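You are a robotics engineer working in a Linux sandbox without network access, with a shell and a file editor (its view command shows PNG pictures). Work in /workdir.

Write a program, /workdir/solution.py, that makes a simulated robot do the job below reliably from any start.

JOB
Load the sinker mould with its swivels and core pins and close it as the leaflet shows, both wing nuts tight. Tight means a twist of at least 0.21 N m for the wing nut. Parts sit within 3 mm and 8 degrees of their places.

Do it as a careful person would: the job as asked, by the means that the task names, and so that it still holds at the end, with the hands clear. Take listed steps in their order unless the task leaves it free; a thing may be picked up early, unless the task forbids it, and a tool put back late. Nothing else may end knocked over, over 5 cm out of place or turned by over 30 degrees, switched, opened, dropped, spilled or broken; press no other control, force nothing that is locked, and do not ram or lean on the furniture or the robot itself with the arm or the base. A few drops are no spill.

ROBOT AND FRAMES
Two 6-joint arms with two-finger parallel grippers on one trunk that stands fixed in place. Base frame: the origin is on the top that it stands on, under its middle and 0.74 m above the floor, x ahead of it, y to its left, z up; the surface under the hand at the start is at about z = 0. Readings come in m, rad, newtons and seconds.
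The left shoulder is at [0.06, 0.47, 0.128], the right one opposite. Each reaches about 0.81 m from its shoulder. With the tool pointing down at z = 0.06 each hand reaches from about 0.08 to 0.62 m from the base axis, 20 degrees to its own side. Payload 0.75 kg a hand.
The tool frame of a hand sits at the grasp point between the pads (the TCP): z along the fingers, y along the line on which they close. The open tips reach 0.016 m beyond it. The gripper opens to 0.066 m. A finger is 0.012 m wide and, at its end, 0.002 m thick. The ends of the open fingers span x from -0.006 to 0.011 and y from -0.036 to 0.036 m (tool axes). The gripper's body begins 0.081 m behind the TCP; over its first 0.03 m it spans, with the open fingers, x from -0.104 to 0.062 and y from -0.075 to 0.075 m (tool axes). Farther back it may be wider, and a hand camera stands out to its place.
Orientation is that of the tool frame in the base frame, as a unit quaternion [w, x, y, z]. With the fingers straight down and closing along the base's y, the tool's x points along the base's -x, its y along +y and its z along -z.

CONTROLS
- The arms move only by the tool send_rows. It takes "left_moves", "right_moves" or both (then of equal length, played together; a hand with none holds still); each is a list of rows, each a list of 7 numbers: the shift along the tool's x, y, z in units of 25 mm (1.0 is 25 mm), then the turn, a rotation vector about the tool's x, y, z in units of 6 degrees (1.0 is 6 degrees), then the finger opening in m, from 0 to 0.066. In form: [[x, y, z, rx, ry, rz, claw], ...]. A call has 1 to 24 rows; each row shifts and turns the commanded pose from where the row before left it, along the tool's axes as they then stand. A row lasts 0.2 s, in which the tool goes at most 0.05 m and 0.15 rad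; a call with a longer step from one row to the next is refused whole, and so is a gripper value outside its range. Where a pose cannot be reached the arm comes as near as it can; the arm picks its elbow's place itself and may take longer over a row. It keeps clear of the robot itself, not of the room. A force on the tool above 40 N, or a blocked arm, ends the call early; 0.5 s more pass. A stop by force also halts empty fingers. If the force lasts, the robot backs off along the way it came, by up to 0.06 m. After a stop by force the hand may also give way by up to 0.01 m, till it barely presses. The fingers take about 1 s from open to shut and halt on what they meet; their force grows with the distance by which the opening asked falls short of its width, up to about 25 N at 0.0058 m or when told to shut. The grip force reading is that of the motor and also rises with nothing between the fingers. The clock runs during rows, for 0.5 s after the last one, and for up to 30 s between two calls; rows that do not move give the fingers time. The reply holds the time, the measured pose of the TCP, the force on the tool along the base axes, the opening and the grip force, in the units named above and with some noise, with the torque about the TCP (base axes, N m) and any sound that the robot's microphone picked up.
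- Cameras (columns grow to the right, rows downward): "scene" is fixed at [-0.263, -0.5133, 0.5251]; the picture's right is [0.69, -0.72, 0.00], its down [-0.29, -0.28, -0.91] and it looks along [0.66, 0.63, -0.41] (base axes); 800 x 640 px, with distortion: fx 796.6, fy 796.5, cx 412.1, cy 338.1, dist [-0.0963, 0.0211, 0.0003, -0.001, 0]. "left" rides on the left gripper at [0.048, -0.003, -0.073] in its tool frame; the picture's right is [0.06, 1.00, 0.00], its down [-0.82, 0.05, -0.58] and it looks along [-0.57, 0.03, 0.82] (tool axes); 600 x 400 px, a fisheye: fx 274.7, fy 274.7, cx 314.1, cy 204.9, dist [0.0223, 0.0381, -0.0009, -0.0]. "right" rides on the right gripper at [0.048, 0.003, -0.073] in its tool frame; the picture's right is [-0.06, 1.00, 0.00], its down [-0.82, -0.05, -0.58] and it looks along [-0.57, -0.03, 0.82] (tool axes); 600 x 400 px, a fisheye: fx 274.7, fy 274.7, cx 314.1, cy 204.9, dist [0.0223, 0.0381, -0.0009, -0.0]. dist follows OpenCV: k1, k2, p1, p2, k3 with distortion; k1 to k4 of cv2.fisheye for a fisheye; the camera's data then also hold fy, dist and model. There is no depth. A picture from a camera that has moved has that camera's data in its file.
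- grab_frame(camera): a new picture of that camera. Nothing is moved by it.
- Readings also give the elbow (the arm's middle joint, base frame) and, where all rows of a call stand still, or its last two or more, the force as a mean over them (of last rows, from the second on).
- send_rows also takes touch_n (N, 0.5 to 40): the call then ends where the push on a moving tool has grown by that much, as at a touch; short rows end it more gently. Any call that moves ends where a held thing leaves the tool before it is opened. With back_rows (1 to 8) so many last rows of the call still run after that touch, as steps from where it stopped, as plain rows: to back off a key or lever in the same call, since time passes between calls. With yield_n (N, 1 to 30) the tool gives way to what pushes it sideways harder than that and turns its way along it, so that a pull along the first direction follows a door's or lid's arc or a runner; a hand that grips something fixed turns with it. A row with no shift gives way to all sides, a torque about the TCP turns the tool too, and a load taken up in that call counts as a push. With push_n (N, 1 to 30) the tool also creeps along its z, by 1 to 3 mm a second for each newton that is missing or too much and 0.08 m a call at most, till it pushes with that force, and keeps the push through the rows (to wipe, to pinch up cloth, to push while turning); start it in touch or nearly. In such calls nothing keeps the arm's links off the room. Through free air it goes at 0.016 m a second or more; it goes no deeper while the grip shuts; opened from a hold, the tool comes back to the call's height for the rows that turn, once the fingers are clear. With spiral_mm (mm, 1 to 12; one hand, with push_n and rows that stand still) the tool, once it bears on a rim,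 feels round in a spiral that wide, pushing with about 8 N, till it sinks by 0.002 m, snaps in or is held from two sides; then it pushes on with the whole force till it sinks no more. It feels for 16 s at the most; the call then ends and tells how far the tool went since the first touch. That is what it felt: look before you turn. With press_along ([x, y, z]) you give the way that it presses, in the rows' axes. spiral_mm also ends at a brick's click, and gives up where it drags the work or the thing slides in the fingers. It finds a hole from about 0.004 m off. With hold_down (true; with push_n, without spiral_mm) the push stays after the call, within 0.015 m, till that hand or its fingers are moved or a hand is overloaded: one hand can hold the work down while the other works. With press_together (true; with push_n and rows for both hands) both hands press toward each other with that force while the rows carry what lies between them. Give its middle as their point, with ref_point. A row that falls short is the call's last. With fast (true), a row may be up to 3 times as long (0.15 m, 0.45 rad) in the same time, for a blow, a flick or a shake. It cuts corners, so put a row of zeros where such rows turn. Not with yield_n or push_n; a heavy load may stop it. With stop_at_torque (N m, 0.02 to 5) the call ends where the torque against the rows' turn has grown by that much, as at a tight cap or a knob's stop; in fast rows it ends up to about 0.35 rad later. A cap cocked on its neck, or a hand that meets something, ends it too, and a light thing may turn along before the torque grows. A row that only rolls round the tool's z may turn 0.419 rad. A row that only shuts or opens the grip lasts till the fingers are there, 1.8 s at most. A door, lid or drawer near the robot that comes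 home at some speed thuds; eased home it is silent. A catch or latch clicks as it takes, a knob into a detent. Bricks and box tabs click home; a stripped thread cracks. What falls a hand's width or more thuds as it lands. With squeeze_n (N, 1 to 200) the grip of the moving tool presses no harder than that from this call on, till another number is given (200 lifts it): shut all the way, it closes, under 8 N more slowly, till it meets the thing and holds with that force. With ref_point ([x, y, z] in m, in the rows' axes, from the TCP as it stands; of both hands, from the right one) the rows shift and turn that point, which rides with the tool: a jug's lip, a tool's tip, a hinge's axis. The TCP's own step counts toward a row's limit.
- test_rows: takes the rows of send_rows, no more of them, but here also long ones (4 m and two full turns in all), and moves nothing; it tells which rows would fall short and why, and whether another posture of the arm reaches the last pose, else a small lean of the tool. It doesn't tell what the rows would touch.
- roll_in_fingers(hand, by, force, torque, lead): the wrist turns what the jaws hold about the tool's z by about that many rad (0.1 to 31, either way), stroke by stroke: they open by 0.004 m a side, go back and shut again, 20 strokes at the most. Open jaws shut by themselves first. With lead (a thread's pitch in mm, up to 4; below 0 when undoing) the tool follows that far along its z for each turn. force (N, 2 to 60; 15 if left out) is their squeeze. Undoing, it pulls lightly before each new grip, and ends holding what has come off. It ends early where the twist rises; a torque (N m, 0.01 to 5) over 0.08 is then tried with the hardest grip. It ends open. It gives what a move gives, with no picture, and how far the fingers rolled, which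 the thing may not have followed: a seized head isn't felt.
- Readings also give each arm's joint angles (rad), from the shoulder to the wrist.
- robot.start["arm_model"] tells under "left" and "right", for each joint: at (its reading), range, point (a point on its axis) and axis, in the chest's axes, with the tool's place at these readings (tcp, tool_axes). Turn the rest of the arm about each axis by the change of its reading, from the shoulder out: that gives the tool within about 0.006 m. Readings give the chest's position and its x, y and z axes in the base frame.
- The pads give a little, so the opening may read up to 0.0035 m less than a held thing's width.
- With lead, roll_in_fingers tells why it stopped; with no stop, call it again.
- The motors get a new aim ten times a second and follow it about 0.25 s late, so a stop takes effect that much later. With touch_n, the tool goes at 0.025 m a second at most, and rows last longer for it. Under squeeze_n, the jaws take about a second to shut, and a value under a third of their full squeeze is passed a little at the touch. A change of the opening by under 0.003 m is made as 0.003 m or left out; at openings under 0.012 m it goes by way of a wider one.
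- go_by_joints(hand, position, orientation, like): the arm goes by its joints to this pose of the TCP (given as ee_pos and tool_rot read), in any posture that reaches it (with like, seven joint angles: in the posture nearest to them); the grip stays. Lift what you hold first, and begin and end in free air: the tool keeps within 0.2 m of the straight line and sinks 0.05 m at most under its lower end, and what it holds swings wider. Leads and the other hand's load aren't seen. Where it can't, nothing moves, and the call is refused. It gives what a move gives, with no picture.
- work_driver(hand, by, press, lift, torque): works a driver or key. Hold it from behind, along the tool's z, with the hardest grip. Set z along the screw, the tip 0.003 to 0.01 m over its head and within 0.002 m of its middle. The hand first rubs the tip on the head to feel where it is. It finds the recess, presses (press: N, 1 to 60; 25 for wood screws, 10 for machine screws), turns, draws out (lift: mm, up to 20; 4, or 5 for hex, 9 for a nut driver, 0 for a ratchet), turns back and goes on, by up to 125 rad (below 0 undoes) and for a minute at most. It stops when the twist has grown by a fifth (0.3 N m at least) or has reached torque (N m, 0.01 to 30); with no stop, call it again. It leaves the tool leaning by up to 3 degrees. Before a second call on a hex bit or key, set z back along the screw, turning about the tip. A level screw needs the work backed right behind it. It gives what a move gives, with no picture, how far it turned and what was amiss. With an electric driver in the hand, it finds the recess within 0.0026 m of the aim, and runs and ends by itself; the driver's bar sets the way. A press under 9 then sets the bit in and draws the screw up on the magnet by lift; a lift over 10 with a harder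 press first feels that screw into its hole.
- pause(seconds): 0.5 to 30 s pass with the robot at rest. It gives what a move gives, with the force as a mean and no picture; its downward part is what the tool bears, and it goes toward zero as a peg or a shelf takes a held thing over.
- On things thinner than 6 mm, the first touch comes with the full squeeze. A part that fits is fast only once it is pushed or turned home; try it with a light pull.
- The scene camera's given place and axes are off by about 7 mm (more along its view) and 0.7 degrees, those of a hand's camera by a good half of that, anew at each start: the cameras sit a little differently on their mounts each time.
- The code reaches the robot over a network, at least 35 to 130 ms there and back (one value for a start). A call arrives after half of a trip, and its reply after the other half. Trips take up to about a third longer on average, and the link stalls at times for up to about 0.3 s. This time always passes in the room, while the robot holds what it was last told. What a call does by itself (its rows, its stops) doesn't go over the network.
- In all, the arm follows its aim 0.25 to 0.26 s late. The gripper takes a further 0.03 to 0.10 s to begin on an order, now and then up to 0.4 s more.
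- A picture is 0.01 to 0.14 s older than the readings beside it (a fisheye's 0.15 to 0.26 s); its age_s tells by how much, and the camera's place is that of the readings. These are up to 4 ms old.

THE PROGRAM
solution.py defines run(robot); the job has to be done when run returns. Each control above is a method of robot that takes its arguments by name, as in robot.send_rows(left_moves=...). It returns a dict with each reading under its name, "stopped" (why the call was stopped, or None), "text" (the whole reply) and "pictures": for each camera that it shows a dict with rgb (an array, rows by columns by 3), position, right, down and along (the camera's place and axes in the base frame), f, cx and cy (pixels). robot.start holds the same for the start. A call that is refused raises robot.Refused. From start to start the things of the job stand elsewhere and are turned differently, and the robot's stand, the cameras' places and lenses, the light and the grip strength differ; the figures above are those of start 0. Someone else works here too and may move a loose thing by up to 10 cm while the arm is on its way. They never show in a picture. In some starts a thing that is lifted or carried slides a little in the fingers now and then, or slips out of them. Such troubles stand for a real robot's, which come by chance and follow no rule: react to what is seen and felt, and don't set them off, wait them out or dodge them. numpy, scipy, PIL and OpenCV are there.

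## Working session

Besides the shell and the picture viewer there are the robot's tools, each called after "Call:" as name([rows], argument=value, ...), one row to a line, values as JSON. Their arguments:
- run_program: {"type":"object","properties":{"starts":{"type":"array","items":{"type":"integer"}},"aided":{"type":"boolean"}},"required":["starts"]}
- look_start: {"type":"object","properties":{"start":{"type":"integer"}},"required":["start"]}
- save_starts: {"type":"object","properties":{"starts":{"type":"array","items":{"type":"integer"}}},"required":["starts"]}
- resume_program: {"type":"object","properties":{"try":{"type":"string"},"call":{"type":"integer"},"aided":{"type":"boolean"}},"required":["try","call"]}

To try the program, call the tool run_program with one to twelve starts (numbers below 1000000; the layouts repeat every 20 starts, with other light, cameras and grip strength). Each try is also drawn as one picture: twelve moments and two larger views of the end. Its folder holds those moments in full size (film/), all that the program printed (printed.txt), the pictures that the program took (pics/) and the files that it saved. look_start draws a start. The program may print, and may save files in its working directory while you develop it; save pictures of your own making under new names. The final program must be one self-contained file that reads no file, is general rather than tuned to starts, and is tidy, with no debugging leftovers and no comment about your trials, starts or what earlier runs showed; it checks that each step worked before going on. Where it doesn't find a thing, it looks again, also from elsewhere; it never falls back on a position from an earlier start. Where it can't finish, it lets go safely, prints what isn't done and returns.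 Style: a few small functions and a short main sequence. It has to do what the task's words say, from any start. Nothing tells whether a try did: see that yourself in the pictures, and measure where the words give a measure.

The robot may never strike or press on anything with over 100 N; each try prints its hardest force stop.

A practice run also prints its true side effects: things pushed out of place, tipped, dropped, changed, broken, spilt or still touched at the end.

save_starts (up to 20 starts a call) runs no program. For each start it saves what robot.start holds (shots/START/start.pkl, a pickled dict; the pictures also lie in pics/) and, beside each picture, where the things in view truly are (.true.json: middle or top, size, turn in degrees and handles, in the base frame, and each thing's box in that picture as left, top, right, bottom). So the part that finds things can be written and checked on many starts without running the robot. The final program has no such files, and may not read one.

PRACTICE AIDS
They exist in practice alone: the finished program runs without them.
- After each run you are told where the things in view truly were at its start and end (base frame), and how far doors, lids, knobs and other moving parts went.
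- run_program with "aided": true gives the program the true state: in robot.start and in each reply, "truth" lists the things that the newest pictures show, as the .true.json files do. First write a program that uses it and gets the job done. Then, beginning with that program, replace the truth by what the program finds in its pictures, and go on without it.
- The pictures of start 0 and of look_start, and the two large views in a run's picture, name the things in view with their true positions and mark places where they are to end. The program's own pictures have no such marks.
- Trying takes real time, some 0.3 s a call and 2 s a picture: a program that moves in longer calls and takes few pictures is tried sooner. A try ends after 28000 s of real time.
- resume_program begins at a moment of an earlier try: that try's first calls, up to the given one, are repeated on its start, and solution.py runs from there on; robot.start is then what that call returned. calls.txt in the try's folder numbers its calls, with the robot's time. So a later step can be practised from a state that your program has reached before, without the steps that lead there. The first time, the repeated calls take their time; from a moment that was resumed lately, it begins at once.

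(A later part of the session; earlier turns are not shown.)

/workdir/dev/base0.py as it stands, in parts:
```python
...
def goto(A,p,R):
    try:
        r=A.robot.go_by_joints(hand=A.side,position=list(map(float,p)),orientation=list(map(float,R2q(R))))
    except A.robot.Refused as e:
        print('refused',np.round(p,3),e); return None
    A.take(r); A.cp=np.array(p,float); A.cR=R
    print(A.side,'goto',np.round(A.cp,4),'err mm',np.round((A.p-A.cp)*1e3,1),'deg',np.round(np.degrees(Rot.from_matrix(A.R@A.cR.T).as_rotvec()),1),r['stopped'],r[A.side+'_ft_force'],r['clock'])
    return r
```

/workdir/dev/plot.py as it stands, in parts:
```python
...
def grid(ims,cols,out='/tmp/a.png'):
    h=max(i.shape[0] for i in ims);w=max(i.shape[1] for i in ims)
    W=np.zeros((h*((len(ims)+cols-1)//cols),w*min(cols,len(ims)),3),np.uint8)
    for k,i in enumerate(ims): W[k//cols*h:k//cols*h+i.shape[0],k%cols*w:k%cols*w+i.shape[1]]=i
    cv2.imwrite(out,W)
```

Call:
run_program(starts=[14,0,13], aided=true)

```text
start 14: the program ran to its end; ended at 237 s after 247 calls; force stops 0; side effects: none; picture: runs/007_start14/film.png
truly, at the start (base frame, m): locating dowel middle [0.445, 0.34, 0.035], turned -90.0 degrees; locating dowel middle [0.445, 0.3, 0.035], turned -90.0 degrees; barrel swivel middle [0.275, 0.265, 0.03], turned -90.0 degrees; barrel swivel middle [0.275, 0.22, 0.03], turned -90.0 degrees; barrel swivel middle [0.275, 0.175, 0.03], turned -90.0 degrees; core pin middle [0.289, -0.155, 0.031], turned -90.0 degrees; core pin middle [0.289, -0.2, 0.031], turned -90.0 degrees; core pin middle [0.289, -0.245, 0.031], turned -90.0 degrees; upper mould half middle [0.37, 0.265, 0.047], turned -90.0 degrees; sprue plate middle [0.455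, -0.245, 0.03], turned -90.0 degrees; spacer collar middle [0.482, -0.031, 0.023], turned 137.0 degrees; spacer collar middle [0.412, -0.159, 0.023], turned -26.0 degrees; wing nut middle [0.36, -0.231, 0.023], turned -73.0 degrees; wing nut middle [0.301, -0.361, 0.023], turned -39.0 degrees; lower mould half middle [0.393, 0.01, 0.049], turned -90.0 degrees; mould project board middle [0.36, 0.01, 0.017], turned -90.0 degrees
truly, at the end (base frame, m): locating dowel middle [0.445, 0.34, 0.035], turned -90.0 degrees; locating dowel middle [0.445, 0.3, 0.035], turned -90.0 degrees; barrel swivel middle [0.275, 0.265, 0.03], turned -90.0 degrees; barrel swivel middle [0.275, 0.22, 0.03], turned -90.0 degrees; barrel swivel middle [0.275, 0.175, 0.03], turned -90.0 degrees; core pin middle [0.289, -0.155, 0.031], turned -90.0 degrees; core pin middle [0.289, -0.2, 0.031], turned -90.0 degrees; core pin middle [0.289, -0.245, 0.031], turned -90.0 degrees; upper mould half middle [0.37, 0.265, 0.047], turned -90.0 degrees; sprue plate middle [0.455, -0.245, 0.03], turned -90.0 degrees; spacer collar middle [0.482, -0.031, 0.023], turned 137.0 degrees; spacer collar middle [0.412, -0.159, 0.023], turned -26.0 degrees; wing nut middle [0.36, -0.231, 0.023], turned -73.0 degrees; wing nut middle [0.301, -0.361, 0.023], turned -39.0 degrees; blue fishing t-shirt middle [0.405, -0.509, 0.035], its own corners (two of the hem, then the upper outer ends) [[0.41, -0.428, 0.002], [0.428, -0.504, 0.001], [0.307, -0.525, 0.001], [0.478, -0.448, 0.003]], the middle of its top edge [0.352, -0.601, 0.002], 17% lying open
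9  1.2 -0.3] None [6.1, 8.1, 1.0] 175.8
right goto [ 0.3406 -0.0632  0.128 ] err mm [-4.  -2.3 -9.6] deg [-1.2  0.6  0.7] None [-8.5, -10.3, -2.6] 178.5
right goto [ 0.2778 -0.1279  0.143 ] err mm [  1.8  -2.2 -10.1] deg [-1.5  0.9  0.2] None [6.5, 6.9, -0.4] 181.3
right goto [ 0.3098 -0.0352  0.1646] err mm [ -0.1  -5.8 -10.6] deg [-1.3  0.5  0.3] None [-5.3, -9.9, -3.7] 183.8
right goto [ 0.329  -0.2114  0.1244] err mm [  0.6   1.7 -10.1] deg [-0.9  0.8 -0.4] None [7.1, 6.4, -0.3] 186.1
right goto [ 0.4275 -0.2037  0.1049] err mm [-7.1 -2.4 -8.9] deg [-1.1  1.4  0.7] None [-7.8, -6.4, -0.4] 188.4
right goto [ 0.3365 -0.1668  0.1136] err mm [  0.3  -2.3 -10.1] deg [-1.1  1.1 -0.7] None [5.9, 6.8, 0.8] 191.6
right goto [ 0.3088 -0.1835  0.1665] err mm [-0.6 -5.5 -8. ] deg [-0.9  0.6 -0.4] None [-4.6, -7.1, -3.5] 194.2
right goto [ 0.3348 -0.0458  0.1604] err mm [ -0.6  -4.5 -10.1] deg [-1.4  0.5 -0.4] None [-7.9, -11.5, -3.3] 196.9
right goto [ 0.3558 -0.2803  0.1531] err mm [-0.2  1.5 -8.7] deg [-0.9  1.2  0.6] None [8.5, 5.3, 1.4] 199.6
right goto [ 0.3979 -0.1959  0.1566] err mm [-2.4 -3.9 -8.8] deg [-0.7  0.9 -0.6] None [-8.5, -7.3, -3.7] 202.2
right goto [ 0.4338 -0.2012  0.1231] err mm [ -2.2   0.5 -13.3] deg [-1.2  1.4  0.6] None [8.2, 5.4, -0.2] 205.0
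right goto [ 0.2887 -0.3197  0.1066] err mm [ 1.2 -0.3 -4.9] deg [-0.1  0.9 -0.9] None [5.8, 3.9, 0.4] 207.4
right goto [ 0.3704 -0.097   0.144 ] err mm [-1.3 -4.2 -9.4] deg [-1.2  1.   0.1] None [-7.2, -11.4, -3.3] 210.6
right goto [ 0.3651 -0.2017  0.1593] err mm [ -0.6   1.1 -10.3] deg [-1.4  1.1  0.8] None [6.5, 6.7, 1.8] 213.4
right goto [ 0.3746 -0.1317  0.1486] err mm [-2.4 -4.2 -8.5] deg [-1.   0.7 -0.5] None [-7.3, -8.1, -3.5] 215.9
right goto [ 0.3123 -0.0475  0.1262] err mm [ 0.8 -1.3 -3.5] deg [-0.3  0.4  0.2] None [0.5, 1.1, 3.8] 218.6
right goto [ 0.4278 -0.1765  0.1301] err mm [ -2.    1.7 -15.5] deg [-1.1  1.5  0.6] None [7.3, 6.6, -0.6] 221.4
right goto [ 0.2983 -0.2073  0.1452] err mm [ 1.1 -1.3 -7.4] deg [-1.2  0.9 -0.3] None [5.1, 4.1, 1.3] 224.2
right goto [ 0.3087 -0.0252  0.1436] err mm [  0.3  -5.3 -10.6] deg [-1.2  0.4 -0.6] None [-5.8, -11.3, -2.8] 227.6
right goto [ 0.3245 -0.2079  0.0977] err mm [-2.5  0.4 -8.3] deg [-1.2  1.2  0.8] None [5.8, 7.3, 0.7] 230.9
right goto [ 0.3524 -0.2443  0.1612] err mm [ -5.1  -2.1 -12.6] deg [-1.2  1.7 -0.1] None [-3.1, -1.5, -5.0] 234.4
right goto [ 0.22 -0.4   0.22] err mm [ 0.6  1.7 -1.5] deg [-0.2  0.3  0.7] None [4.1, 2.6, 2.6] 237.2

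start 0: the program ran to its end; ended at 237 s after 247 calls; force stops 0; side effects: none; picture: runs/007_start0/film.png
truly, at the start (base frame, m): locating dowel middle [0.445, 0.44, 0.035], turned -90.0 degrees; locating dowel middle [0.445, 0.4, 0.035], turned -90.0 degrees; barrel swivel middle [0.275, 0.365, 0.03], turned -90.0 degrees; barrel swivel middle [0.275, 0.32, 0.03], turned -90.0 degrees; barrel swivel middle [0.275, 0.275, 0.03], turned -90.0 degrees; core pin middle [0.289, -0.055, 0.031], turned -90.0 degrees; core pin middle [0.289, -0.1, 0.031], turned -90.0 degrees; core pin middle [0.289, -0.145, 0.031], turned -90.0 degrees; upper mould half middle [0.37, 0.365, 0.047], turned -90.0 degrees; sprue plate middle [0.455, -0.145, 0.03], turned -90.0 degrees; spacer collar middle [0.416, -0.062, 0.023], turned 28.0 degrees; spacer collar middle [0.468, 0.18, 0.023], turned -33.0 degrees; wing nut middle [0.4, -0.227, 0.023], turned -109.0 degrees; wing nut middle [0.351, -0.23, 0.023], turned 161.0 degrees; lower mould half middle [0.393, 0.11, 0.049], turned -90.0 degrees; mould project board middle [0.36, 0.11, 0.017], turned -90.0 degrees
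truly, at the end (base frame, m): locating dowel middle [0.445, 0.44, 0.035], turned -90.0 degrees; locating dowel middle [0.445, 0.4, 0.035], turned -90.0 degrees; barrel swivel middle [0.275, 0.365, 0.03], turned -90.0 degrees; barrel swivel middle [0.275, 0.32, 0.03], turned -90.0 degrees; barrel swivel middle [0.275, 0.275, 0.03], turned -90.0 degrees; core pin middle [0.289, -0.055, 0.031], turned -90.0 degrees; core pin middle [0.289, -0.1, 0.031], turned -90.0 degrees; core pin middle [0.289, -0.145, 0.031], turned -90.0 degrees; upper mould half middle [0.37, 0.365, 0.047], turned -90.0 degrees; sprue plate middle [0.455, -0.145, 0.03], turned -90.0 degrees; spacer collar middle [0.416, -0.062, 0.023], turned 28.0 degrees; spacer collar middle [0.468, 0.18, 0.023], turned -33.0 degrees; wing nut middle [0.4, -0.227, 0.023], turned -109.0 degrees; wing nut middle [0.351, -0.23, 0.023], turned 161.0 degrees; blue fishing t-shirt middle [0.405, -0.409, 0.035], its own corners (two of the hem, then the upper outer ends) [[0.41, -0.328, 0.002], [0.428, -0.404, 0.001], [0.307, -0.425, 0.001], [0.478, -0.348, 0.003]], the middle of its top edge [0.353, -0.501, 0.002], 17% lying open; mould project board middle [0.36, 0.11, 0.017], turned -90.0 degrees
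-0.9  0.8 -0.1] None [4.9, 6.8, -0.8] 174.9
right goto [ 0.2872 -0.0709  0.0982] err mm [ 0.4 -1.9 -3.8] deg [-0.8  0.4 -0.3] None [2.1, 1.8, 3.6] 177.6
right goto [ 0.4045 -0.0714  0.1101] err mm [-4.1 -3.3 -9.9] deg [-1.3  0.7  0.5] None [-8.4, -9.0, -2.0] 180.9
right goto [ 0.4437 -0.1173  0.1014] err mm [ -3.2   0.6 -17.7] deg [-1.4  1.7 -0.3] None [9.5, 10.1, -1.3] 183.2
right goto [ 0.2854 -0.1369  0.1219] err mm [  1.2  -1.8 -10. ] deg [-1.7  0.9 -0.5] None [4.9, 7.0, 0.0] 185.7
right goto [ 0.2771 -0.0683  0.1637] err mm [-1.1 -4.1 -9.3] deg [-1.1  0.8  0.3] None [-2.3, -9.1, -2.0] 188.1
right goto [ 0.3392 -0.1751  0.1293] err mm [  0.9  -0.6 -10.7] deg [-1.2  0.8  0.5] None [7.2, 6.0, -0.7] 190.3
right goto [0.3562 0.0045 0.128 ] err mm [ -0.9  -2.6 -10.7] deg [-1.3  1.  -0.4] None [-9.4, -16.0, -3.7] 193.5
right goto [ 0.2917 -0.1147  0.1165] err mm [ -2.3  -0.1 -11.6] deg [-1.7  1.   0.7] None [4.8, 9.5, -0.2] 196.7
right goto [ 0.3906 -0.043   0.1515] err mm [ -2.6  -2.2 -10.6] deg [-1.4  0.5  0.4] None [-10.0, -10.5, -3.0] 199.5
right goto [ 0.3104 -0.0008  0.164 ] err mm [  1.3  -1.4 -18.7] deg [-2.   1.1 -0.7] None [7.2, 11.7, 1.0] 202.8
right goto [ 0.282  -0.1158  0.1246] err mm [  0.9  -1.1 -11.3] deg [-1.6  0.9  0.1] None [6.1, 7.8, -0.9] 205.2
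right goto [ 0.2991 -0.2157  0.1009] err mm [-1.6 -0.2 -6.9] deg [-1.1  0.8  0.6] None [3.6, 5.2, -0.4] 207.7
right goto [ 0.3635 -0.1713  0.1002] err mm [-6.1 -3.3 -8.1] deg [-0.9  1.   0. ] None [-6.2, -5.5, -0.7] 210.7
right goto [ 0.3564 -0.0689  0.1615] err mm [-1.7 -3.  -9.6] deg [-0.9  0.8  0.5] None [-7.8, -10.0, -3.2] 213.6
right goto [0.3307 0.1116 0.128 ] err mm [  0.   -2.7 -13.8] deg [-1.9  0.8 -0.1] None [-5.9, -17.7, -3.5] 217.0
right goto [ 0.313  -0.1981  0.1148] err mm [-0.6  0.2 -9.3] deg [-1.2  0.8 -0. ] None [5.8, 6.9, -1.2] 220.2
right goto [ 0.3167 -0.162   0.165 ] err mm [ 0.7 -1.6 -9.5] deg [-1.   1.4 -0.7] None [6.5, 6.3, 0.8] 222.7
right goto [0.4156 0.0021 0.1631] err mm [ -0.2  -4.5 -12.5] deg [-1.5  0.9 -0.6] None [-9.5, -12.3, -4.2] 225.9
right goto [0.2948 0.0725 0.1132] err mm [ -1.   -3.3 -11.8] deg [-1.4  0.7  0.1] None [-7.5, -15.7, -3.3] 228.5
right goto [0.4358 0.0518 0.128 ] err mm [ -1.7  -0.7 -18.1] deg [-1.3  1.2 -0.5] None [7.5, 9.8, 2.6] 231.2
right goto [ 0.326  -0.107   0.1112] err mm [ -2.4  -0.3 -12.5] deg [-1.4  0.7  0.4] None [6.8, 6.8, -1.7] 234.5
right goto [ 0.22 -0.4   0.22] err mm [ 0.   1.4 -2.1] deg [0.  0.3 0.3] None [3.4, 1.9, 3.1] 237.4

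start 13: the program ran to its end; ended at 233 s after 247 calls; force stops 0; side effects: none; picture: runs/007_start13/film.png
truly, at the start (base frame, m): locating dowel middle [0.445, 0.24, 0.035], turned -90.0 degrees; locating dowel middle [0.445, 0.2, 0.035], turned -90.0 degrees; barrel swivel middle [0.275, 0.165, 0.03], turned -90.0 degrees; barrel swivel middle [0.275, 0.12, 0.03], turned -90.0 degrees; barrel swivel middle [0.275, 0.075, 0.03], turned -90.0 degrees; core pin middle [0.289, -0.255, 0.031], turned -90.0 degrees; core pin middle [0.289, -0.3, 0.031], turned -90.0 degrees; core pin middle [0.289, -0.345, 0.031], turned -90.0 degrees; upper mould half middle [0.37, 0.165, 0.047], turned -90.0 degrees; sprue plate middle [0.455, -0.345, 0.03], turned -90.0 degrees; spacer collar middle [0.469, -0.208, 0.023], turned -155.0 degrees; spacer collar middle [0.382, -0.24, 0.023], turned -78.0 degrees; wing nut middle [0.36, -0.406, 0.023], turned -4.0 degrees; wing nut middle [0.312, -0.397, 0.023], turned 101.0 degrees; lower mould half middle [0.393, -0.09, 0.049], turned -90.0 degrees; mould project board middle [0.36, -0.09, 0.017], turned -90.0 degrees
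truly, at the end (base frame, m): locating dowel middle [0.445, 0.24, 0.035], turned -90.0 degrees; locating dowel middle [0.445, 0.2, 0.035], turned -90.0 degrees; barrel swivel middle [0.275, 0.165, 0.03], turned -90.0 degrees; barrel swivel middle [0.275, 0.12, 0.03], turned -90.0 degrees; barrel swivel middle [0.275, 0.075, 0.03], turned -90.0 degrees; core pin middle [0.289, -0.255, 0.031], turned -90.0 degrees; core pin middle [0.289, -0.3, 0.031], turned -90.0 degrees; core pin middle [0.289, -0.345, 0.031], turned -90.0 degrees; upper mould half middle [0.37, 0.165, 0.047], turned -90.0 degrees; sprue plate middle [0.455, -0.345, 0.03], turned -90.0 degrees; spacer collar middle [0.469, -0.208, 0.023], turned -155.0 degrees; spacer collar middle [0.382, -0.24, 0.023], turned -78.0 degrees; wing nut middle [0.36, -0.406, 0.023], turned -4.0 degrees; wing nut middle [0.312, -0.397, 0.023], turned 101.0 degrees; blue fishing t-shirt middle [0.405, -0.609, 0.035], its own corners (two of the hem, then the upper outer ends) [[0.41, -0.528, 0.002], [0.428, -0.604, 0.001], [0.307, -0.625, 0.001], [0.478, -0.548, 0.003]], the middle of its top edge [0.352, -0.701, 0.002], 17% lying open; mould project board middle [0.36, -0.09, 0.017], turned -90.0 degrees
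 -1.4   0.2 -14.9] deg [-1.5  1.7  0. ] None [8.5, 6.7, 0.3] 178.5
right goto [ 0.2915 -0.2919  0.1531] err mm [ 0.9 -0.3 -4.6] deg [-0.4  0.9 -0.9] None [5.8, 3.6, 1.1] 181.1
right goto [ 0.3144 -0.3851  0.1376] err mm [-1.   0.6 -4.1] deg [-0.8  1.   0.8] None [4.6, 2.3, 1.6] 183.3
right goto [ 0.2994 -0.4147  0.1268] err mm [-5.  -0.8 -5.5] deg [-0.5  0.6  0.1] None [-5.7, -0.5, -2.0] 185.5
right goto [ 0.2728 -0.129   0.1351] err mm [-1.8 -4.5 -7.3] deg [-0.8  1.   0.4] None [-4.1, -7.5, -2.0] 188.3
right goto [ 0.2793 -0.3939  0.1522] err mm [-0.8  1.4 -3.1] deg [-0.4  0.9  0.1] None [4.6, 3.0, 2.4] 191.1
right goto [ 0.3982 -0.3158  0.109 ] err mm [-3.9 -4.3 -6.1] deg [-0.8  0.9 -0.5] None [-7.4, -3.8, -0.9] 193.9
right goto [ 0.372  -0.3504  0.1549] err mm [-0.6  1.  -7.4] deg [-0.6  1.4  0.4] None [5.9, 3.2, 1.6] 196.2
right goto [ 0.2746 -0.0481  0.1086] err mm [-2.7 -4.3 -8.8] deg [-1.1  0.6  0.2] None [-4.5, -8.8, -2.0] 198.8
right goto [ 0.3432 -0.1062  0.128 ] err mm [ -1.4  -0.  -13.4] deg [-1.5  1.2  0.1] None [5.1, 8.1, -1.1] 201.4
right goto [ 0.3305 -0.3414  0.1058] err mm [-0.7  1.6 -5.8] deg [-0.2  0.9  0.6] None [6.5, 3.6, -0.8] 204.3
right goto [0.2761 0.0073 0.1366] err mm [ -2.5  -4.6 -11.1] deg [-1.3  0.8 -0.5] None [-2.9, -9.5, -1.0] 207.1
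right goto [ 0.3944 -0.2946  0.1548] err mm [-7.4 86.3 -9.8] deg [1.4 1.  1.2] stopped (left hand): the arm was blocked (upper arm on something outside); the commanded pose is now the measured one [-6.7, -4.1, -1.7] 209.8
right goto [ 0.4484 -0.39    0.149 ] err mm [ -0.7  -0.4 -10.8] deg [-0.4  1.7 -0.2] None [6.7, 1.8, -0.7] 212.3
right goto [ 0.3234 -0.0985  0.1568] err mm [-1.2 -2.9 -8.1] deg [-0.9  0.9  0.1] None [-7.1, -8.5, -3.1] 215.6
right goto [ 0.4077 -0.0902  0.128 ] err mm [-5.1 -2.4 -9.7] deg [-1.   1.1 -0.4] None [-7.9, -9.4, -1.7] 217.9
right goto [ 0.4206 -0.3616  0.142 ] err mm [-0.7  1.1 -9.3] deg [-0.3  1.5 -0.2] None [8.2, 4.3, 1.3] 220.6
right goto [ 0.3393 -0.3545  0.1185] err mm [ 0.  -2.2 -5.2] deg [-0.5  1.2 -0.5] None [6.1, 1.5, 1.6] 222.9
right goto [ 0.3175 -0.0471  0.1552] err mm [-1.8 -4.  -9.9] deg [-1.1  0.9  0.2] None [-5.9, -10.8, -2.1] 226.1
right goto [ 0.367  -0.2614  0.1453] err mm [-0.5  1.7 -9.7] deg [-0.8  1.2  0.7] None [8.1, 6.5, -0.2] 228.6
right goto [ 0.2884 -0.4051  0.1351] err mm [-0.2  0.6 -3.7] deg [-0.6  0.9 -0.1] None [5.9, 2.2, 1.8] 231.2
right goto [ 0.22 -0.4   0.22] err mm [-1.3 -0.8 -7.3] deg [-0.3  1.5 -0.7] None [0.7, -1.0, -5.3] 233.4
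```

```bash
cd /workdir; grep -n -E "stopped|refused" runs/007*/printed.txt | cut -c1-260
python3 - <<'E'
import pickle,sys,cv2,numpy as np
sys.path.insert(0,'dev'); from plot import *
log,tr=pickle.load(open('runs/007_start14/log.pkl','rb'))
ims=[]
for l in log:
    if l[1]=='finger' and l[0]=='left':
        print(l[4]['left_opening'],l[4]['left_grasp_force'])
        im=l[5]['rgb'][...,::-1]; ims.append((255*(im/255.)**0.6).astype(np.uint8))
grid(ims,3)
print([ (l[4]['left_elbow']) for l in pickle.load(open('runs/007_start13/log.pkl','rb'))[0][-2:]])
E
```

```text
runs/007_start13/printed.txt:78:right goto [ 0.3944 -0.2946  0.1548] err mm [-7.4 86.3 -9.8] deg [1.4 1.  1.2] stopped (left hand): the arm was blocked (upper arm on something outside); the commanded pose is now the measured one [-6.7, -4.1, -1.7] 209.8
0.0659 0.1
0.05 0.0
0.0351 0.1
0.02 0.1
0.0081 0.1
0.0 16.7
[[-0.0469, 0.515, 0.411], [-0.048, 0.5149, 0.411]]
```

View /tmp/a.png

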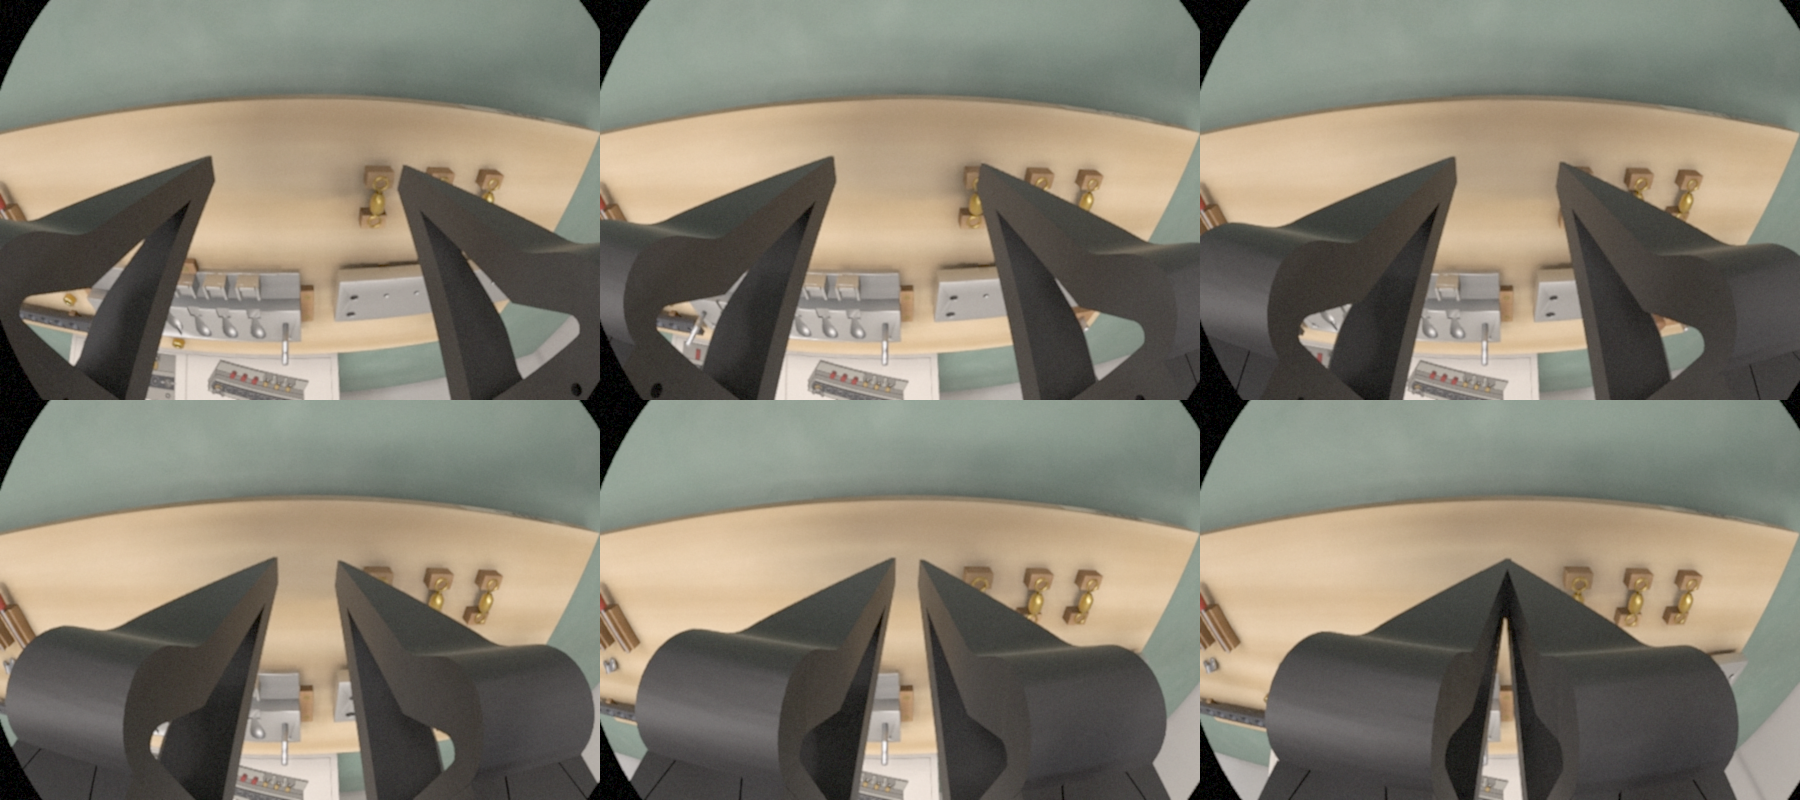

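```bash
mkdir -p /workdir/src; cd /workdir; cat > src/10_geom.py <<'E'
import cv2
import numpy as np
from scipy.spatial import ConvexHull
from scipy.spatial.transform import Rotation

# ------------------------------------------------------------------ geometry
# Lengths are in mm and poses are 4 x 4 matrices throughout.

X, Y, Z = np.eye(3)


def unit(v):
    v = np.asarray(v, float)
    return v / (np.linalg.norm(v, axis=-1, keepdims=True) + 1e-12)


def pose(position=(0, 0, 0), axes=np.eye(3)):
    T = np.eye(4)
    T[:3, :3], T[:3, 3] = axes, position
    return T


def shift(x=0.0, y=0.0, z=0.0):
    return pose((x, y, z))


def turn(axis, degrees):
    return pose(axes=cv2.Rodrigues(unit(axis) * np.radians(degrees))[0])


def twist(v):
    """The pose that shifts by v[:3] and turns by the rotation vector v[3:]."""
    return pose(v[:3], cv2.Rodrigues(np.array(v[3:], float))[0])


def untwist(T):
    return np.r_[T[:3, 3], Rotation.from_matrix(T[:3, :3]).as_rotvec()]


def inv(T):
    return pose(-T[:3, :3].T @ T[:3, 3], T[:3, :3].T)


def apply(T, points):
    return np.asarray(points, float) @ T[:3, :3].T + T[:3, 3]


def angle(a, b):
    return np.degrees(np.arccos(np.clip(unit(a) @ unit(b), -1, 1)))


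def difference(A, B):
    """How far two poses are apart, in mm and in degrees."""
    v = untwist(inv(A) @ B)
    return np.linalg.norm(v[:3]), np.degrees(np.linalg.norm(v[3:]))


def across(axis):
    """Two unit vectors that make a right-handed frame with axis."""
    u = unit(np.cross(axis, X if abs(axis[0]) < 0.9 else Y))
    return u, np.cross(axis, u)


class Shape:
    """A rigid thing: convex solids that hide what is behind them, and the edges it shows."""

    SPACING = 1.5

    def __init__(self):
        self.hulls, self.corners, self.cones = [], [], []
        self.points, self.tangents = np.zeros((0, 3)), np.zeros((0, 3))

    def hull(self, corners):
        corners = np.asarray(corners, float)
        planes = np.unique(ConvexHull(corners).equations.round(6), axis=0)
        middle = (corners.min(0) + corners.max(0)) / 2
        self.hulls.append((planes, middle, np.linalg.norm(corners - middle, axis=1).max()))
        self.corners.append(corners)
        return self

    def edge(self, points, tangents):
        self.points = np.vstack([self.points, points])
        self.tangents = np.vstack([self.tangents, np.broadcast_to(unit(tangents), np.shape(points))])

    def path(self, corners, closed=False):
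        corners = np.asarray(corners, float)
        ends = np.roll(corners, -1, 0) if closed else corners[1:]
        for a, b in zip(corners, ends):
            length = np.linalg.norm(b - a)
            n = max(1, round(length / (self.SPACING + length / 150)))
            self.edge(a + np.outer((np.arange(n) + 0.5) / n, b - a), b - a)
        return self

    def ring(self, middle, radius, axis=Z):
        u, v = across(axis)
        a = np.linspace(0, 2 * np.pi, max(12, round(2 * np.pi * radius / self.SPACING)), False)[:, None]
        self.edge(middle + radius * (np.cos(a) * u + np.sin(a) * v), np.cos(a) * v - np.sin(a) * u)
        return self

    def box(self, xs, ys, zs, foot=True):
        low, high = ([(xs[i], ys[j], z) for i, j in ((0, 0), (1, 0), (1, 1), (0, 1))] for z in zs)
        self.path(high, closed=True)
        if foot:
            self.path(low, closed=True)
        for a, b in zip(low, high):
            self.path([a, b])
        return self.hull(low + high)

    def lathe(self, origin, axis, profile, rims=(0, -1)):
        """A convex solid of revolution; profile lists (place along the axis, radius)."""
        origin, (u, v) = np.asarray(origin, float), across(axis)
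        a = np.linspace(0, 2 * np.pi, 14, False)[:, None]
        self.hull(np.vstack([origin + s * axis + r * (np.cos(a) * u + np.sin(a) * v) for s, r in profile]))
        for i in rims:
            self.ring(origin + profile[i][0] * axis, profile[i][1], axis)
        for (s0, r0), (s1, r1) in zip(profile, profile[1:]):
            n = max(1, round((s1 - s0) / self.SPACING))
            for k in (np.arange(n) + 0.5) / n:
                self.cones.append(np.r_[origin + (s0 + k * (s1 - s0)) * axis, axis,
                                        r0 + k * (r1 - r0), (r1 - r0) / (s1 - s0)])
        return self

    def edges(self, eye):
        """Points and tangents of the sharp edges and of the round outlines seen from eye."""
        if not self.cones:
            return self.points, self.tangents
        cones = np.array(self.cones)
        middle, axis, radius, slope = cones[:, :3], cones[:, 3:6], cones[:, 6:7], cones[:, 7:]
        height = ((eye - middle) * axis).sum(1, keepdims=True)
        out = eye - middle - height * axis
        cos = (radius + slope * height) / (np.linalg.norm(out, axis=1, keepdims=True) + 1e-9)
        ok = np.abs(cos[:, 0]) < 0.98
        side = np.sqrt(np.clip(1 - cos ** 2, 0, 1)) * np.cross(axis, unit(out))
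        normals = [cos * unit(out) + sign * side for sign in (1, -1)]
        return (np.vstack([self.points] + [(middle + radius * n)[ok] for n in normals]),
                np.vstack([self.tangents] + [unit(axis + slope * n)[ok] for n in normals]))

    def hides(self, eye, points, margin=-0.15):
        """Which points are hidden from eye by this shape, grown by margin."""
        rays = points - eye
        length = np.linalg.norm(rays, axis=1)
        hidden = np.zeros(len(points), bool)
        for planes, middle, radius in self.hulls:
            along = rays @ (middle - eye) / length
            reach = radius + max(margin, 0)
            near = np.flatnonzero(((middle - eye) @ (middle - eye) - along ** 2 < reach ** 2) & ~hidden)
            rate = rays[near] @ planes[:, :3].T
            t = (margin - planes[:, 3] - planes[:, :3] @ eye) / np.where(rate == 0, 1e-9, rate)
            enter = np.where(rate < 0, t, 0).max(1)
            hidden[near] = np.maximum(enter, 0) < np.minimum(np.where(rate >= 0, t, 1).min(1), 1)
        return hidden
E
cat > src/30_vision.py <<'E'


# -------------------------------------------------------------------- vision

class Picture:
    """One camera picture with its lens, prepared for finding edges."""

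    def __init__(self, shot):
        self.rgb = np.asarray(shot["rgb"], np.uint8)
        self.size = np.array(self.rgb.shape[1::-1])
        self.focal = np.array([shot["f"], shot.get("fy", shot["f"])])
        self.centre = np.array([shot["cx"], shot["cy"]])
        self.dist = np.asarray(shot.get("dist", np.zeros(5)), float)
        self.fisheye = shot.get("model") == "fisheye"
        axes = Rotation.from_matrix(np.c_[shot["right"], shot["down"], shot["along"]]).as_matrix()
        self.told = pose(1000 * np.asarray(shot["position"]), axes)
        self.camera = self.told
        self.gradients = {}

    def to_pixels(self, points):
        """Pixels of points that are given in the camera's own frame."""
        if self.fisheye:
            r = np.hypot(points[..., 0], points[..., 1]) + 1e-9
            a = np.arctan2(r, points[..., 2])
            scale = a * np.polyval(np.r_[self.dist[3::-1], 1], a * a) / r
        else:
            depth = np.maximum(points[..., 2], 1e-3)
            r2 = np.minimum((points[..., 0] ** 2 + points[..., 1] ** 2) / depth ** 2, 2)
            scale = (1 + r2 * (self.dist[0] + r2 * self.dist[1])) / depth
        return points[..., :2] * scale[..., None] * self.focal + self.centre

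    def project(self, points):
        return self.to_pixels(apply(inv(self.camera), points))

    def rays(self, pixels):
        """Directions, in the frame that the camera is placed in, of the rays through pixels."""
        lens = np.array([[self.focal[0], 0, self.centre[0]], [0, self.focal[1], self.centre[1]], [0, 0, 1]])
        flat = np.asarray(pixels, float).reshape(-1, 1, 2)
        flat = (cv2.fisheye.undistortPoints(flat, lens, self.dist[:4]) if self.fisheye
                else cv2.undistortPoints(flat, lens, self.dist))[:, 0]
        return unit(np.c_[flat, np.ones(len(flat))]) @ self.camera[:3, :3].T

    def on_level(self, pixels, z):
        rays, eye = self.rays(pixels), self.camera[:3, 3]
        return eye + rays * (z - eye[2]) / rays[:, 2:]

    def inside(self, pixels):
        ok = np.all((pixels > 6) & (pixels < self.size - 7), axis=-1)
        if self.fisheye:
            ok &= np.linalg.norm((pixels - self.centre) / self.focal, axis=-1) < 1.08
        return ok

    def gradient(self, blur):
        """Gradients along columns and rows of the brightness and of two colour channels."""
        if blur not in self.gradients:
            smooth = cv2.GaussianBlur(self.rgb.astype(np.float32), (0, 0), blur)
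            light = smooth.mean(2, keepdims=True) + 12
            mixed = smooth @ np.array([[.33, .9, -.6], [.34, 0, 1.2], [.33, -.9, -.6]], np.float32)
            colour = cv2.GaussianBlur(mixed[..., 1:], (0, 0), 0.6)
            mixed = np.dstack([mixed[..., 0], colour])
            self.gradients[blur] = [cv2.Sobel(mixed, -1, *d, scale=np.hypot(blur, 1) / 8) / light
                                    for d in ((1, 0), (0, 1))]
        return self.gradients[blur]

    def contrast(self, pixels, normals, blur):
        """How clearly an edge with these normals runs through these pixels, from 0 to 1."""
        spots = pixels.reshape(-1, pixels.shape[-2], 2).astype(np.float32)
        gx, gy = (cv2.remap(g, spots, None, cv2.INTER_LINEAR).reshape(*pixels.shape[:-1], 3)
                  for g in self.gradient(blur))
        nx, ny = normals[..., :1], normals[..., 1:]
        over = np.linalg.norm(gx * nx + gy * ny, axis=-1)
        along = np.linalg.norm(gy * nx - gx * ny, axis=-1)
        strength = np.maximum(over - 0.7 * along - 0.008, 0)
        return strength / (strength + 0.05)


def visible_edges(picture, things, screens=(), margin=-0.15):
    """Edge points and tangents of the (shape, pose) pairs in things that the picture can show."""
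    eye, points, tangents = picture.camera[:3, 3], [], []
    for shape, T in things:
        p, t = shape.edges(apply(inv(T), eye))
        points.append(apply(T, p))
        tangents.append(t @ T[:3, :3].T)
    points, tangents = np.vstack(points), np.vstack(tangents)
    pixels = picture.project(points)
    keep = np.flatnonzero(picture.inside(pixels) & (np.abs((unit(points - eye) * tangents).sum(1)) < 0.97))
    for group, grown in ((screens, margin), (things, -0.15)):
        for shape, T in group:
            keep = keep[~shape.hides(apply(inv(T), eye), apply(inv(T), points[keep]), grown)]
    heading = picture.project(points[keep] + 0.1 * tangents[keep]) - pixels[keep]
    cells = np.c_[pixels[keep] // 3, np.arctan2(heading[:, 1], heading[:, 0]) % np.pi // 0.8]
    keep = keep[np.unique(cells, axis=0, return_index=True)[1]]
    return points[keep], tangents[keep]


def image_edges(picture, points, tangents):
    """Pixels and unit normals of edge points that are given in the camera's frame."""
    pixels = picture.to_pixels(points)
    heading = unit(picture.to_pixels(points + 0.1 * tangents) - pixels)
    return pixels, heading[..., ::-1] * (-1, 1)


def edge_score(picture, points, tangents, motions, blur):
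    """Mean contrast under the edge points for each of several motions of them."""
    scores = []
    for chunk in np.array_split(inv(picture.camera) @ np.asarray(motions), len(motions) // 200 + 1):
        turned = chunk[:, :3, :3].transpose(0, 2, 1)
        pixels, normals = image_edges(picture, points @ turned + chunk[:, None, :3, 3], tangents @ turned)
        scores.append((picture.contrast(pixels, normals, blur) * picture.inside(pixels)).mean(1))
    return np.concatenate(scores)


def edge_offsets(picture, pixels, normals, reach):
    """For each edge point the offset along its normal to the likeliest edge, and its contrast."""
    steps = np.arange(-np.ceil(reach) - 1, np.ceil(reach) + 1.1, 0.5)
    profile = picture.contrast(pixels[:, None] + steps[:, None] * normals[:, None], normals[:, None],
                               0.7 if reach < 4 else 1.2)
    before, here, after = profile[:, :-2], profile[:, 1:-1], profile[:, 2:]
    peaks = np.where((here >= before) & (here > after), here, 0)
    best = (peaks * np.exp(-(steps[1:-1] / reach) ** 2)).argmax(1)[:, None]
    wide = np.pad(profile, ((0, 0), (1, 1)), mode="edge")
    b, h, a = (np.take_along_axis(wide, best + k, 1)[:, 0] for k in (0, 2, 4))
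    fine = np.clip((b - a) / np.minimum(2 * (b - 2 * h + a), -1e-6), -0.5, 0.5)
    return steps[best[:, 0] + 1] + fine, np.take_along_axis(peaks, best, 1)[:, 0]


def edge_equations(picture, points, tangents, frame, reach):
    """Normal equations for the twist, taken in frame, that lays the points on the picture's edges."""
    if len(points) == 0:
        return np.zeros((6, 6)), np.zeros(6), 0.0
    to_camera = inv(picture.camera)
    local = apply(to_camera, points)
    pixels, normals = image_edges(picture, local, tangents @ to_camera[:3, :3].T)
    offsets, strength = edge_offsets(picture, pixels, normals, reach)
    weights = strength * np.clip(1 - (offsets / (1.2 * reach)) ** 2, 0, 1) ** 2
    axes = (to_camera @ frame)[:3, :3]
    slope = np.stack([((picture.to_pixels(local + 0.01 * a) - pixels) * normals).sum(1) / 0.01 for a in axes.T], 1)
    J = np.c_[slope, np.cross(apply(inv(frame), points), slope)]
    weights = weights / max(1.0, reach / 1.5) ** 2
    return (J.T * weights) @ J, (J.T * weights) @ offsets, ((strength > 0.2) & (np.abs(offsets) < 1.2)).sum()


def fit_edges(views, start, sigma, reaches=(6, 4, 3, 2, 1.5, 1.5), prior=None):
    """Refines the pose of a thing on its edges.

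    views lists (picture, points, tangents) with the edges in the thing's frame; sigma gives how far
    (mm along and degrees about the thing's axes) it may be from prior. Returns the pose, the share
    of the points that lie on an edge, and the pose's information matrix.
    """
    T, prior = start, start if prior is None else prior
    stiffness = np.diag(1 / np.r_[sigma[:3], np.radians(sigma[3:])] ** 2)
    for reach in reaches:
        H, g, matched = stiffness.copy(), stiffness @ untwist(inv(T) @ prior), 0
        for picture, points, tangents in views:
            dH, dg, count = edge_equations(picture, apply(T, points), tangents @ T[:3, :3].T, T, reach)
            H, g, matched = H + dH, g + dg, matched + count
        T = T @ twist(np.linalg.solve(H, g))
    return T, matched / max(1, sum(len(view[1]) for view in views)), H
E
cat > dev/m0.py <<'E'
def world0():
    s=Shape()
    s.box((-150,150),(-380,380),(0,18))
    s.box((21,79),(-112,112),(18,34),foot=False); s.box((-13,21),(-112,112),(18,22))
    s.box((-19,39),(143,367),(26,42)); s.box((82,108),(-367,-143),(26,34))
    for y in (-165,-210,-255):
        s.lathe((-109,y,31),X,[(0,6),(22,6)]); s.lathe((-87,y,31),X,[(0,2),(54,2)],rims=())
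    for y in (165,210,255):
        s.lathe((-85,y,30),X,[(-8,2),(-5,4.3),(5,4.3),(8,2)],rims=())
    for y in (290,330): s.lathe((85,y,21),Z,[(0,4),(27,4)],rims=(-1,))
    s.box((73,97),(275,345),(18,30))
    return s
E
cat > dev/tools.py <<'E'
import sys,pickle,glob,json,time
sys.path.insert(0,'/workdir/dev')
from plot import *
def load(*names):
    g=sys._getframe(1).f_globals
    for n in names:
        f=glob.glob(f'/workdir/src/{n}*.py') or [f'/workdir/dev/{n}.py']
        exec(compile(open(f[0]).read(),f[0],'exec'),g)
np.set_printoptions(precision=2,suppress=True,linewidth=170)
def shot(path):
    d=json.load(open(path[:-4]+'.json')); d['rgb']=cv2.imread(path)[...,::-1].copy(); return d
def overlay(pic,groups,scale=2,crop=None,gamma=0.8,r=1):
    im=(255*(pic.rgb[...,::-1]/255.)**gamma).astype(np.uint8)
    x0,y0,x1,y1=[int(v) for v in (crop or (0,0,*pic.size))]
    x0=max(x0,0);y0=max(y0,0)
    im=cv2.resize(im[y0:y1,x0:x1],None,fx=scale,fy=scale,interpolation=cv2.INTER_CUBIC)
    for P,c in zip(groups,[(0,255,0),(255,0,255),(255,255,0),(0,0,255),(255,0,0)]*9):
        if len(P)==0: continue
        uv=pic.project(P) if np.shape(P)[-1]==3 else np.array(P)
        for u in (uv-(x0,y0)+0.5)*scale-0.5:
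            if np.abs(u).max()<1e4: cv2.circle(im,(int(u[0]*16),int(u[1]*16)),int(r*12),c,-1,cv2.LINE_AA,4)
    return im
def ortho(pic,origin,u,v,ur,vr,k=8,step=5,gamma=0.8):
    """image of plane origin+a*u+b*v ; a horizontal in ur, b vertical (up) in vr"""
    a=np.linspace(ur[0],ur[1],int(abs(ur[1]-ur[0])*k));b=np.linspace(vr[1],vr[0],int(abs(vr[1]-vr[0])*k))
    A,B=np.meshgrid(a,b); P=np.array(origin)+A[...,None]*u+B[...,None]*v
    im=cv2.remap(pic.rgb[...,::-1].copy(),pic.project(P).astype(np.float32),None,cv2.INTER_CUBIC)
    im=(255*(im/255.)**gamma).astype(np.uint8); o=im.copy()
    for t in range(-400,400,step):
        i=np.abs(a-t).argmin(); j=np.abs(b-t).argmin()
        if 0<i<len(a)-1:
            cv2.line(o,(i,0),(i,len(b)),(0,255,255) if t%10==0 else (255,255,0),1)
            if t%10==0: cv2.putText(im,str(t),(i-10,12),0,.45,(0,255,0)); cv2.putText(o,str(t),(i-10,12),0,.45,(0,255,0))
        if 0<j<len(b)-1:
            cv2.line(o,(0,j),(len(a),j),(0,255,255) if t%10==0 else (255,255,0),1)
            if t%10==0: cv2.putText(im,str(t),(0,j+4),0,.45,(0,255,0)); cv2.putText(o,str(t),(0,j+4),0,.45,(0,255,0))
    return cv2.addWeighted(im,.75,o,.25,0)
E
python3 - <<'E'
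import sys; sys.path.insert(0,'/workdir/dev')
from tools import *
load('10','30')
log,tr=pickle.load(open('runs/007_start14/log.pkl','rb'))
F=[l for l in log if l[1]=='finger' and l[0]=='left']
ims=[]
for i in (0,3):
    p=Picture(F[i][5])
    for x0 in ((130,345) if i==0 else (190,310)):
        im=overlay(p,[],5,(x0,145,x0+130,255),gamma=0.5)
        for x in range(x0//10*10+10,x0+130,10): cv2.putText(im,str(x),((x-x0)*5-10,12),0,.35,(0,0,255)); cv2.line(im,((x-x0)*5+2,14),((x-x0)*5+2,22),(0,0,255))
        for y in range(150,255,10): cv2.putText(im,str(y),(0,(y-145)*5+6),0,.35,(0,0,255))
        ims.append(im)
grid(ims,2)
E
```

```text
(no output)
```

View /tmp/a.png

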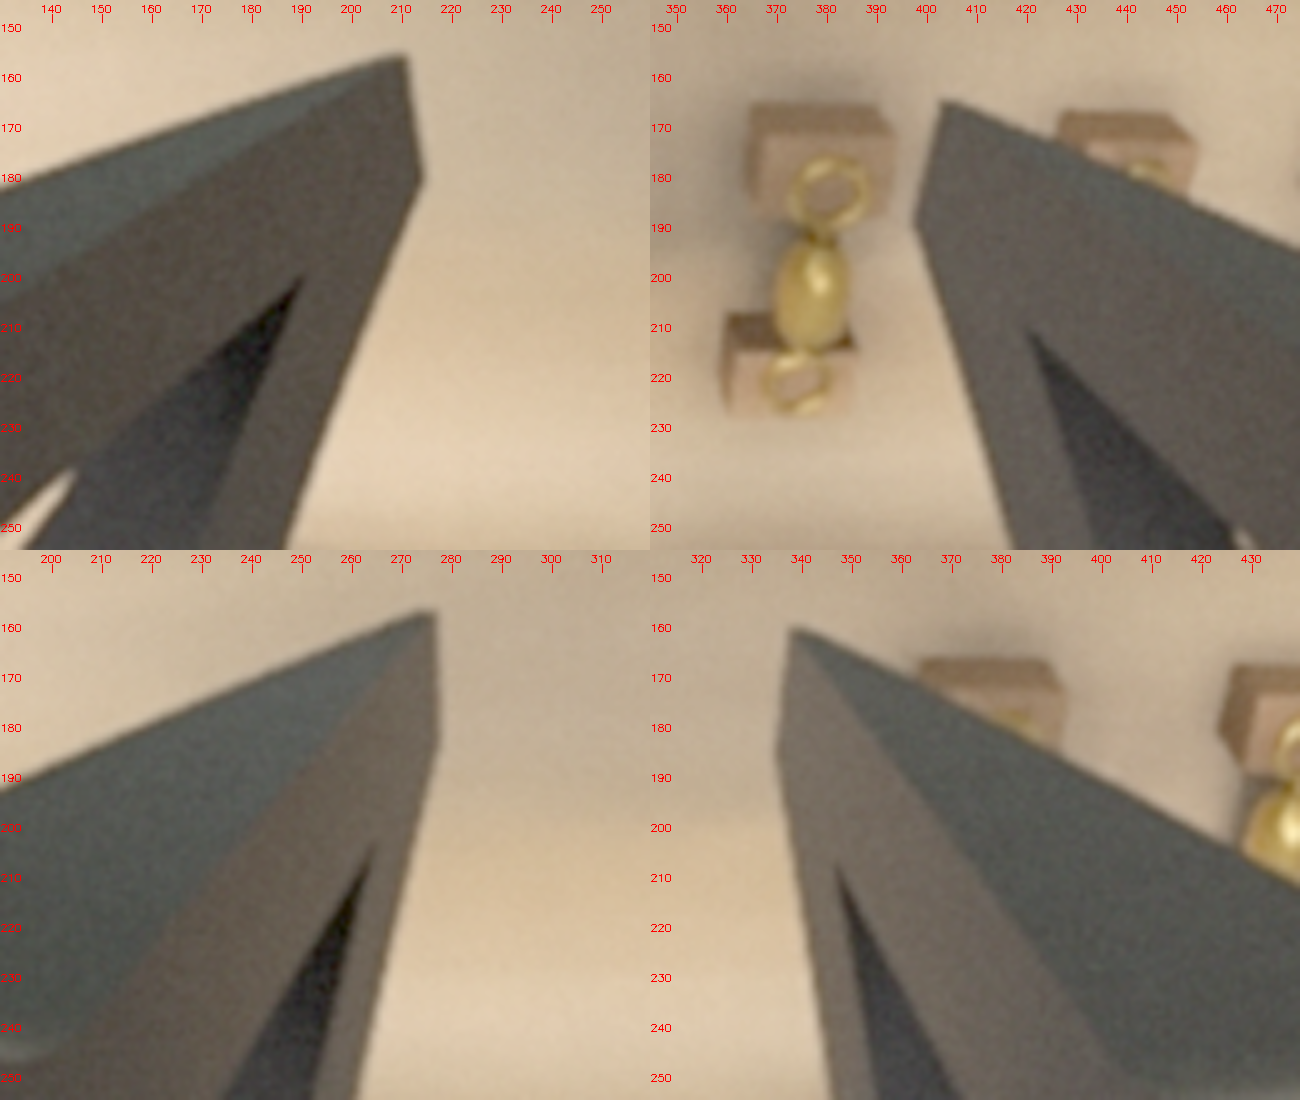

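```bash
cd /workdir; cat > /tmp/f.py <<'E'
import sys; sys.path.insert(0,'/workdir/dev')
from tools import *
load('10','30')
from scipy.optimize import least_squares
def toolcam(side):
    s=1 if side=='left' else -1
    return pose((48,-3*s,-73.5),Rotation.from_matrix(np.array([[.0605*s,.9982,0],[-.8163,.0495*s,-.5756],[-.5746,.0348*s,.8177]]).T).as_matrix())
log,tr=pickle.load(open('runs/007_start14/log.pkl','rb'))
F=[l for l in log if l[1]=='finger' and l[0]=='left']
p=Picture(F[0][5]); p.camera=toolcam('left')
obs={'A':[(211,155.5,-1,65.9),(403,164.5,1,65.9),(277,156.5,-1,20),(337.5,160,1,20)],
'B':[(214.5,181,-1,65.9),(397.5,189,1,65.9),(277.5,182.5,-1,20),(334.5,185,1,20)],
'C':[(190.5,199.5,-1,65.9),(420,210.5,1,65.9),(265,203.5,-1,20),(346.5,206.5,1,20)],
'D(base of near inner edge)':[(80,255,-1,65.9),(520,272,1,65.9),(208,248,-1,20),(400,250,1,20)],
'E(end of outer sil)':[(50,222,-1,65.9),(125,228,-1,20),(492,245,1,20)],
}
for k,o in obs.items():
    f=lambda x:np.concatenate([p.project(np.array([x[0],s*(x[1]+w/2)+x[3],x[2]]))-(u,v) for u,v,s,w in o])
    r=least_squares(f,[0,0,0,0]); print(k,r.x,np.abs(r.fun).max())
# view on finger inner plane
ims=[]
for l in (F[0],F[1]):
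    p=Picture(l[5]); p.camera=toolcam('left'); w=l[4]['left_opening']*1000
    for s in (-1,1): ims.append(ortho(p,(0,s*w/2,0),X,-Z,(-25,35),(-20,60),k=7,gamma=.45))
grid(ims,4)
E
python3 /tmp/f.py
```

```text
A [ 8.77  0.06  8.97 -2.89] 0.5918894825396706
B [-0.84 -0.08  8.36 -2.82] 0.9494959368396678
C [ 2.76  1.73 -9.38 -2.66] 0.5387269160374899
D(base of near inner edge) [ 20.4    3.63 -47.8   -2.84] 14.077916512173488
E(end of outer sil) [ 14.69  27.66 -37.65  -1.37] 1.3441240105659347
```

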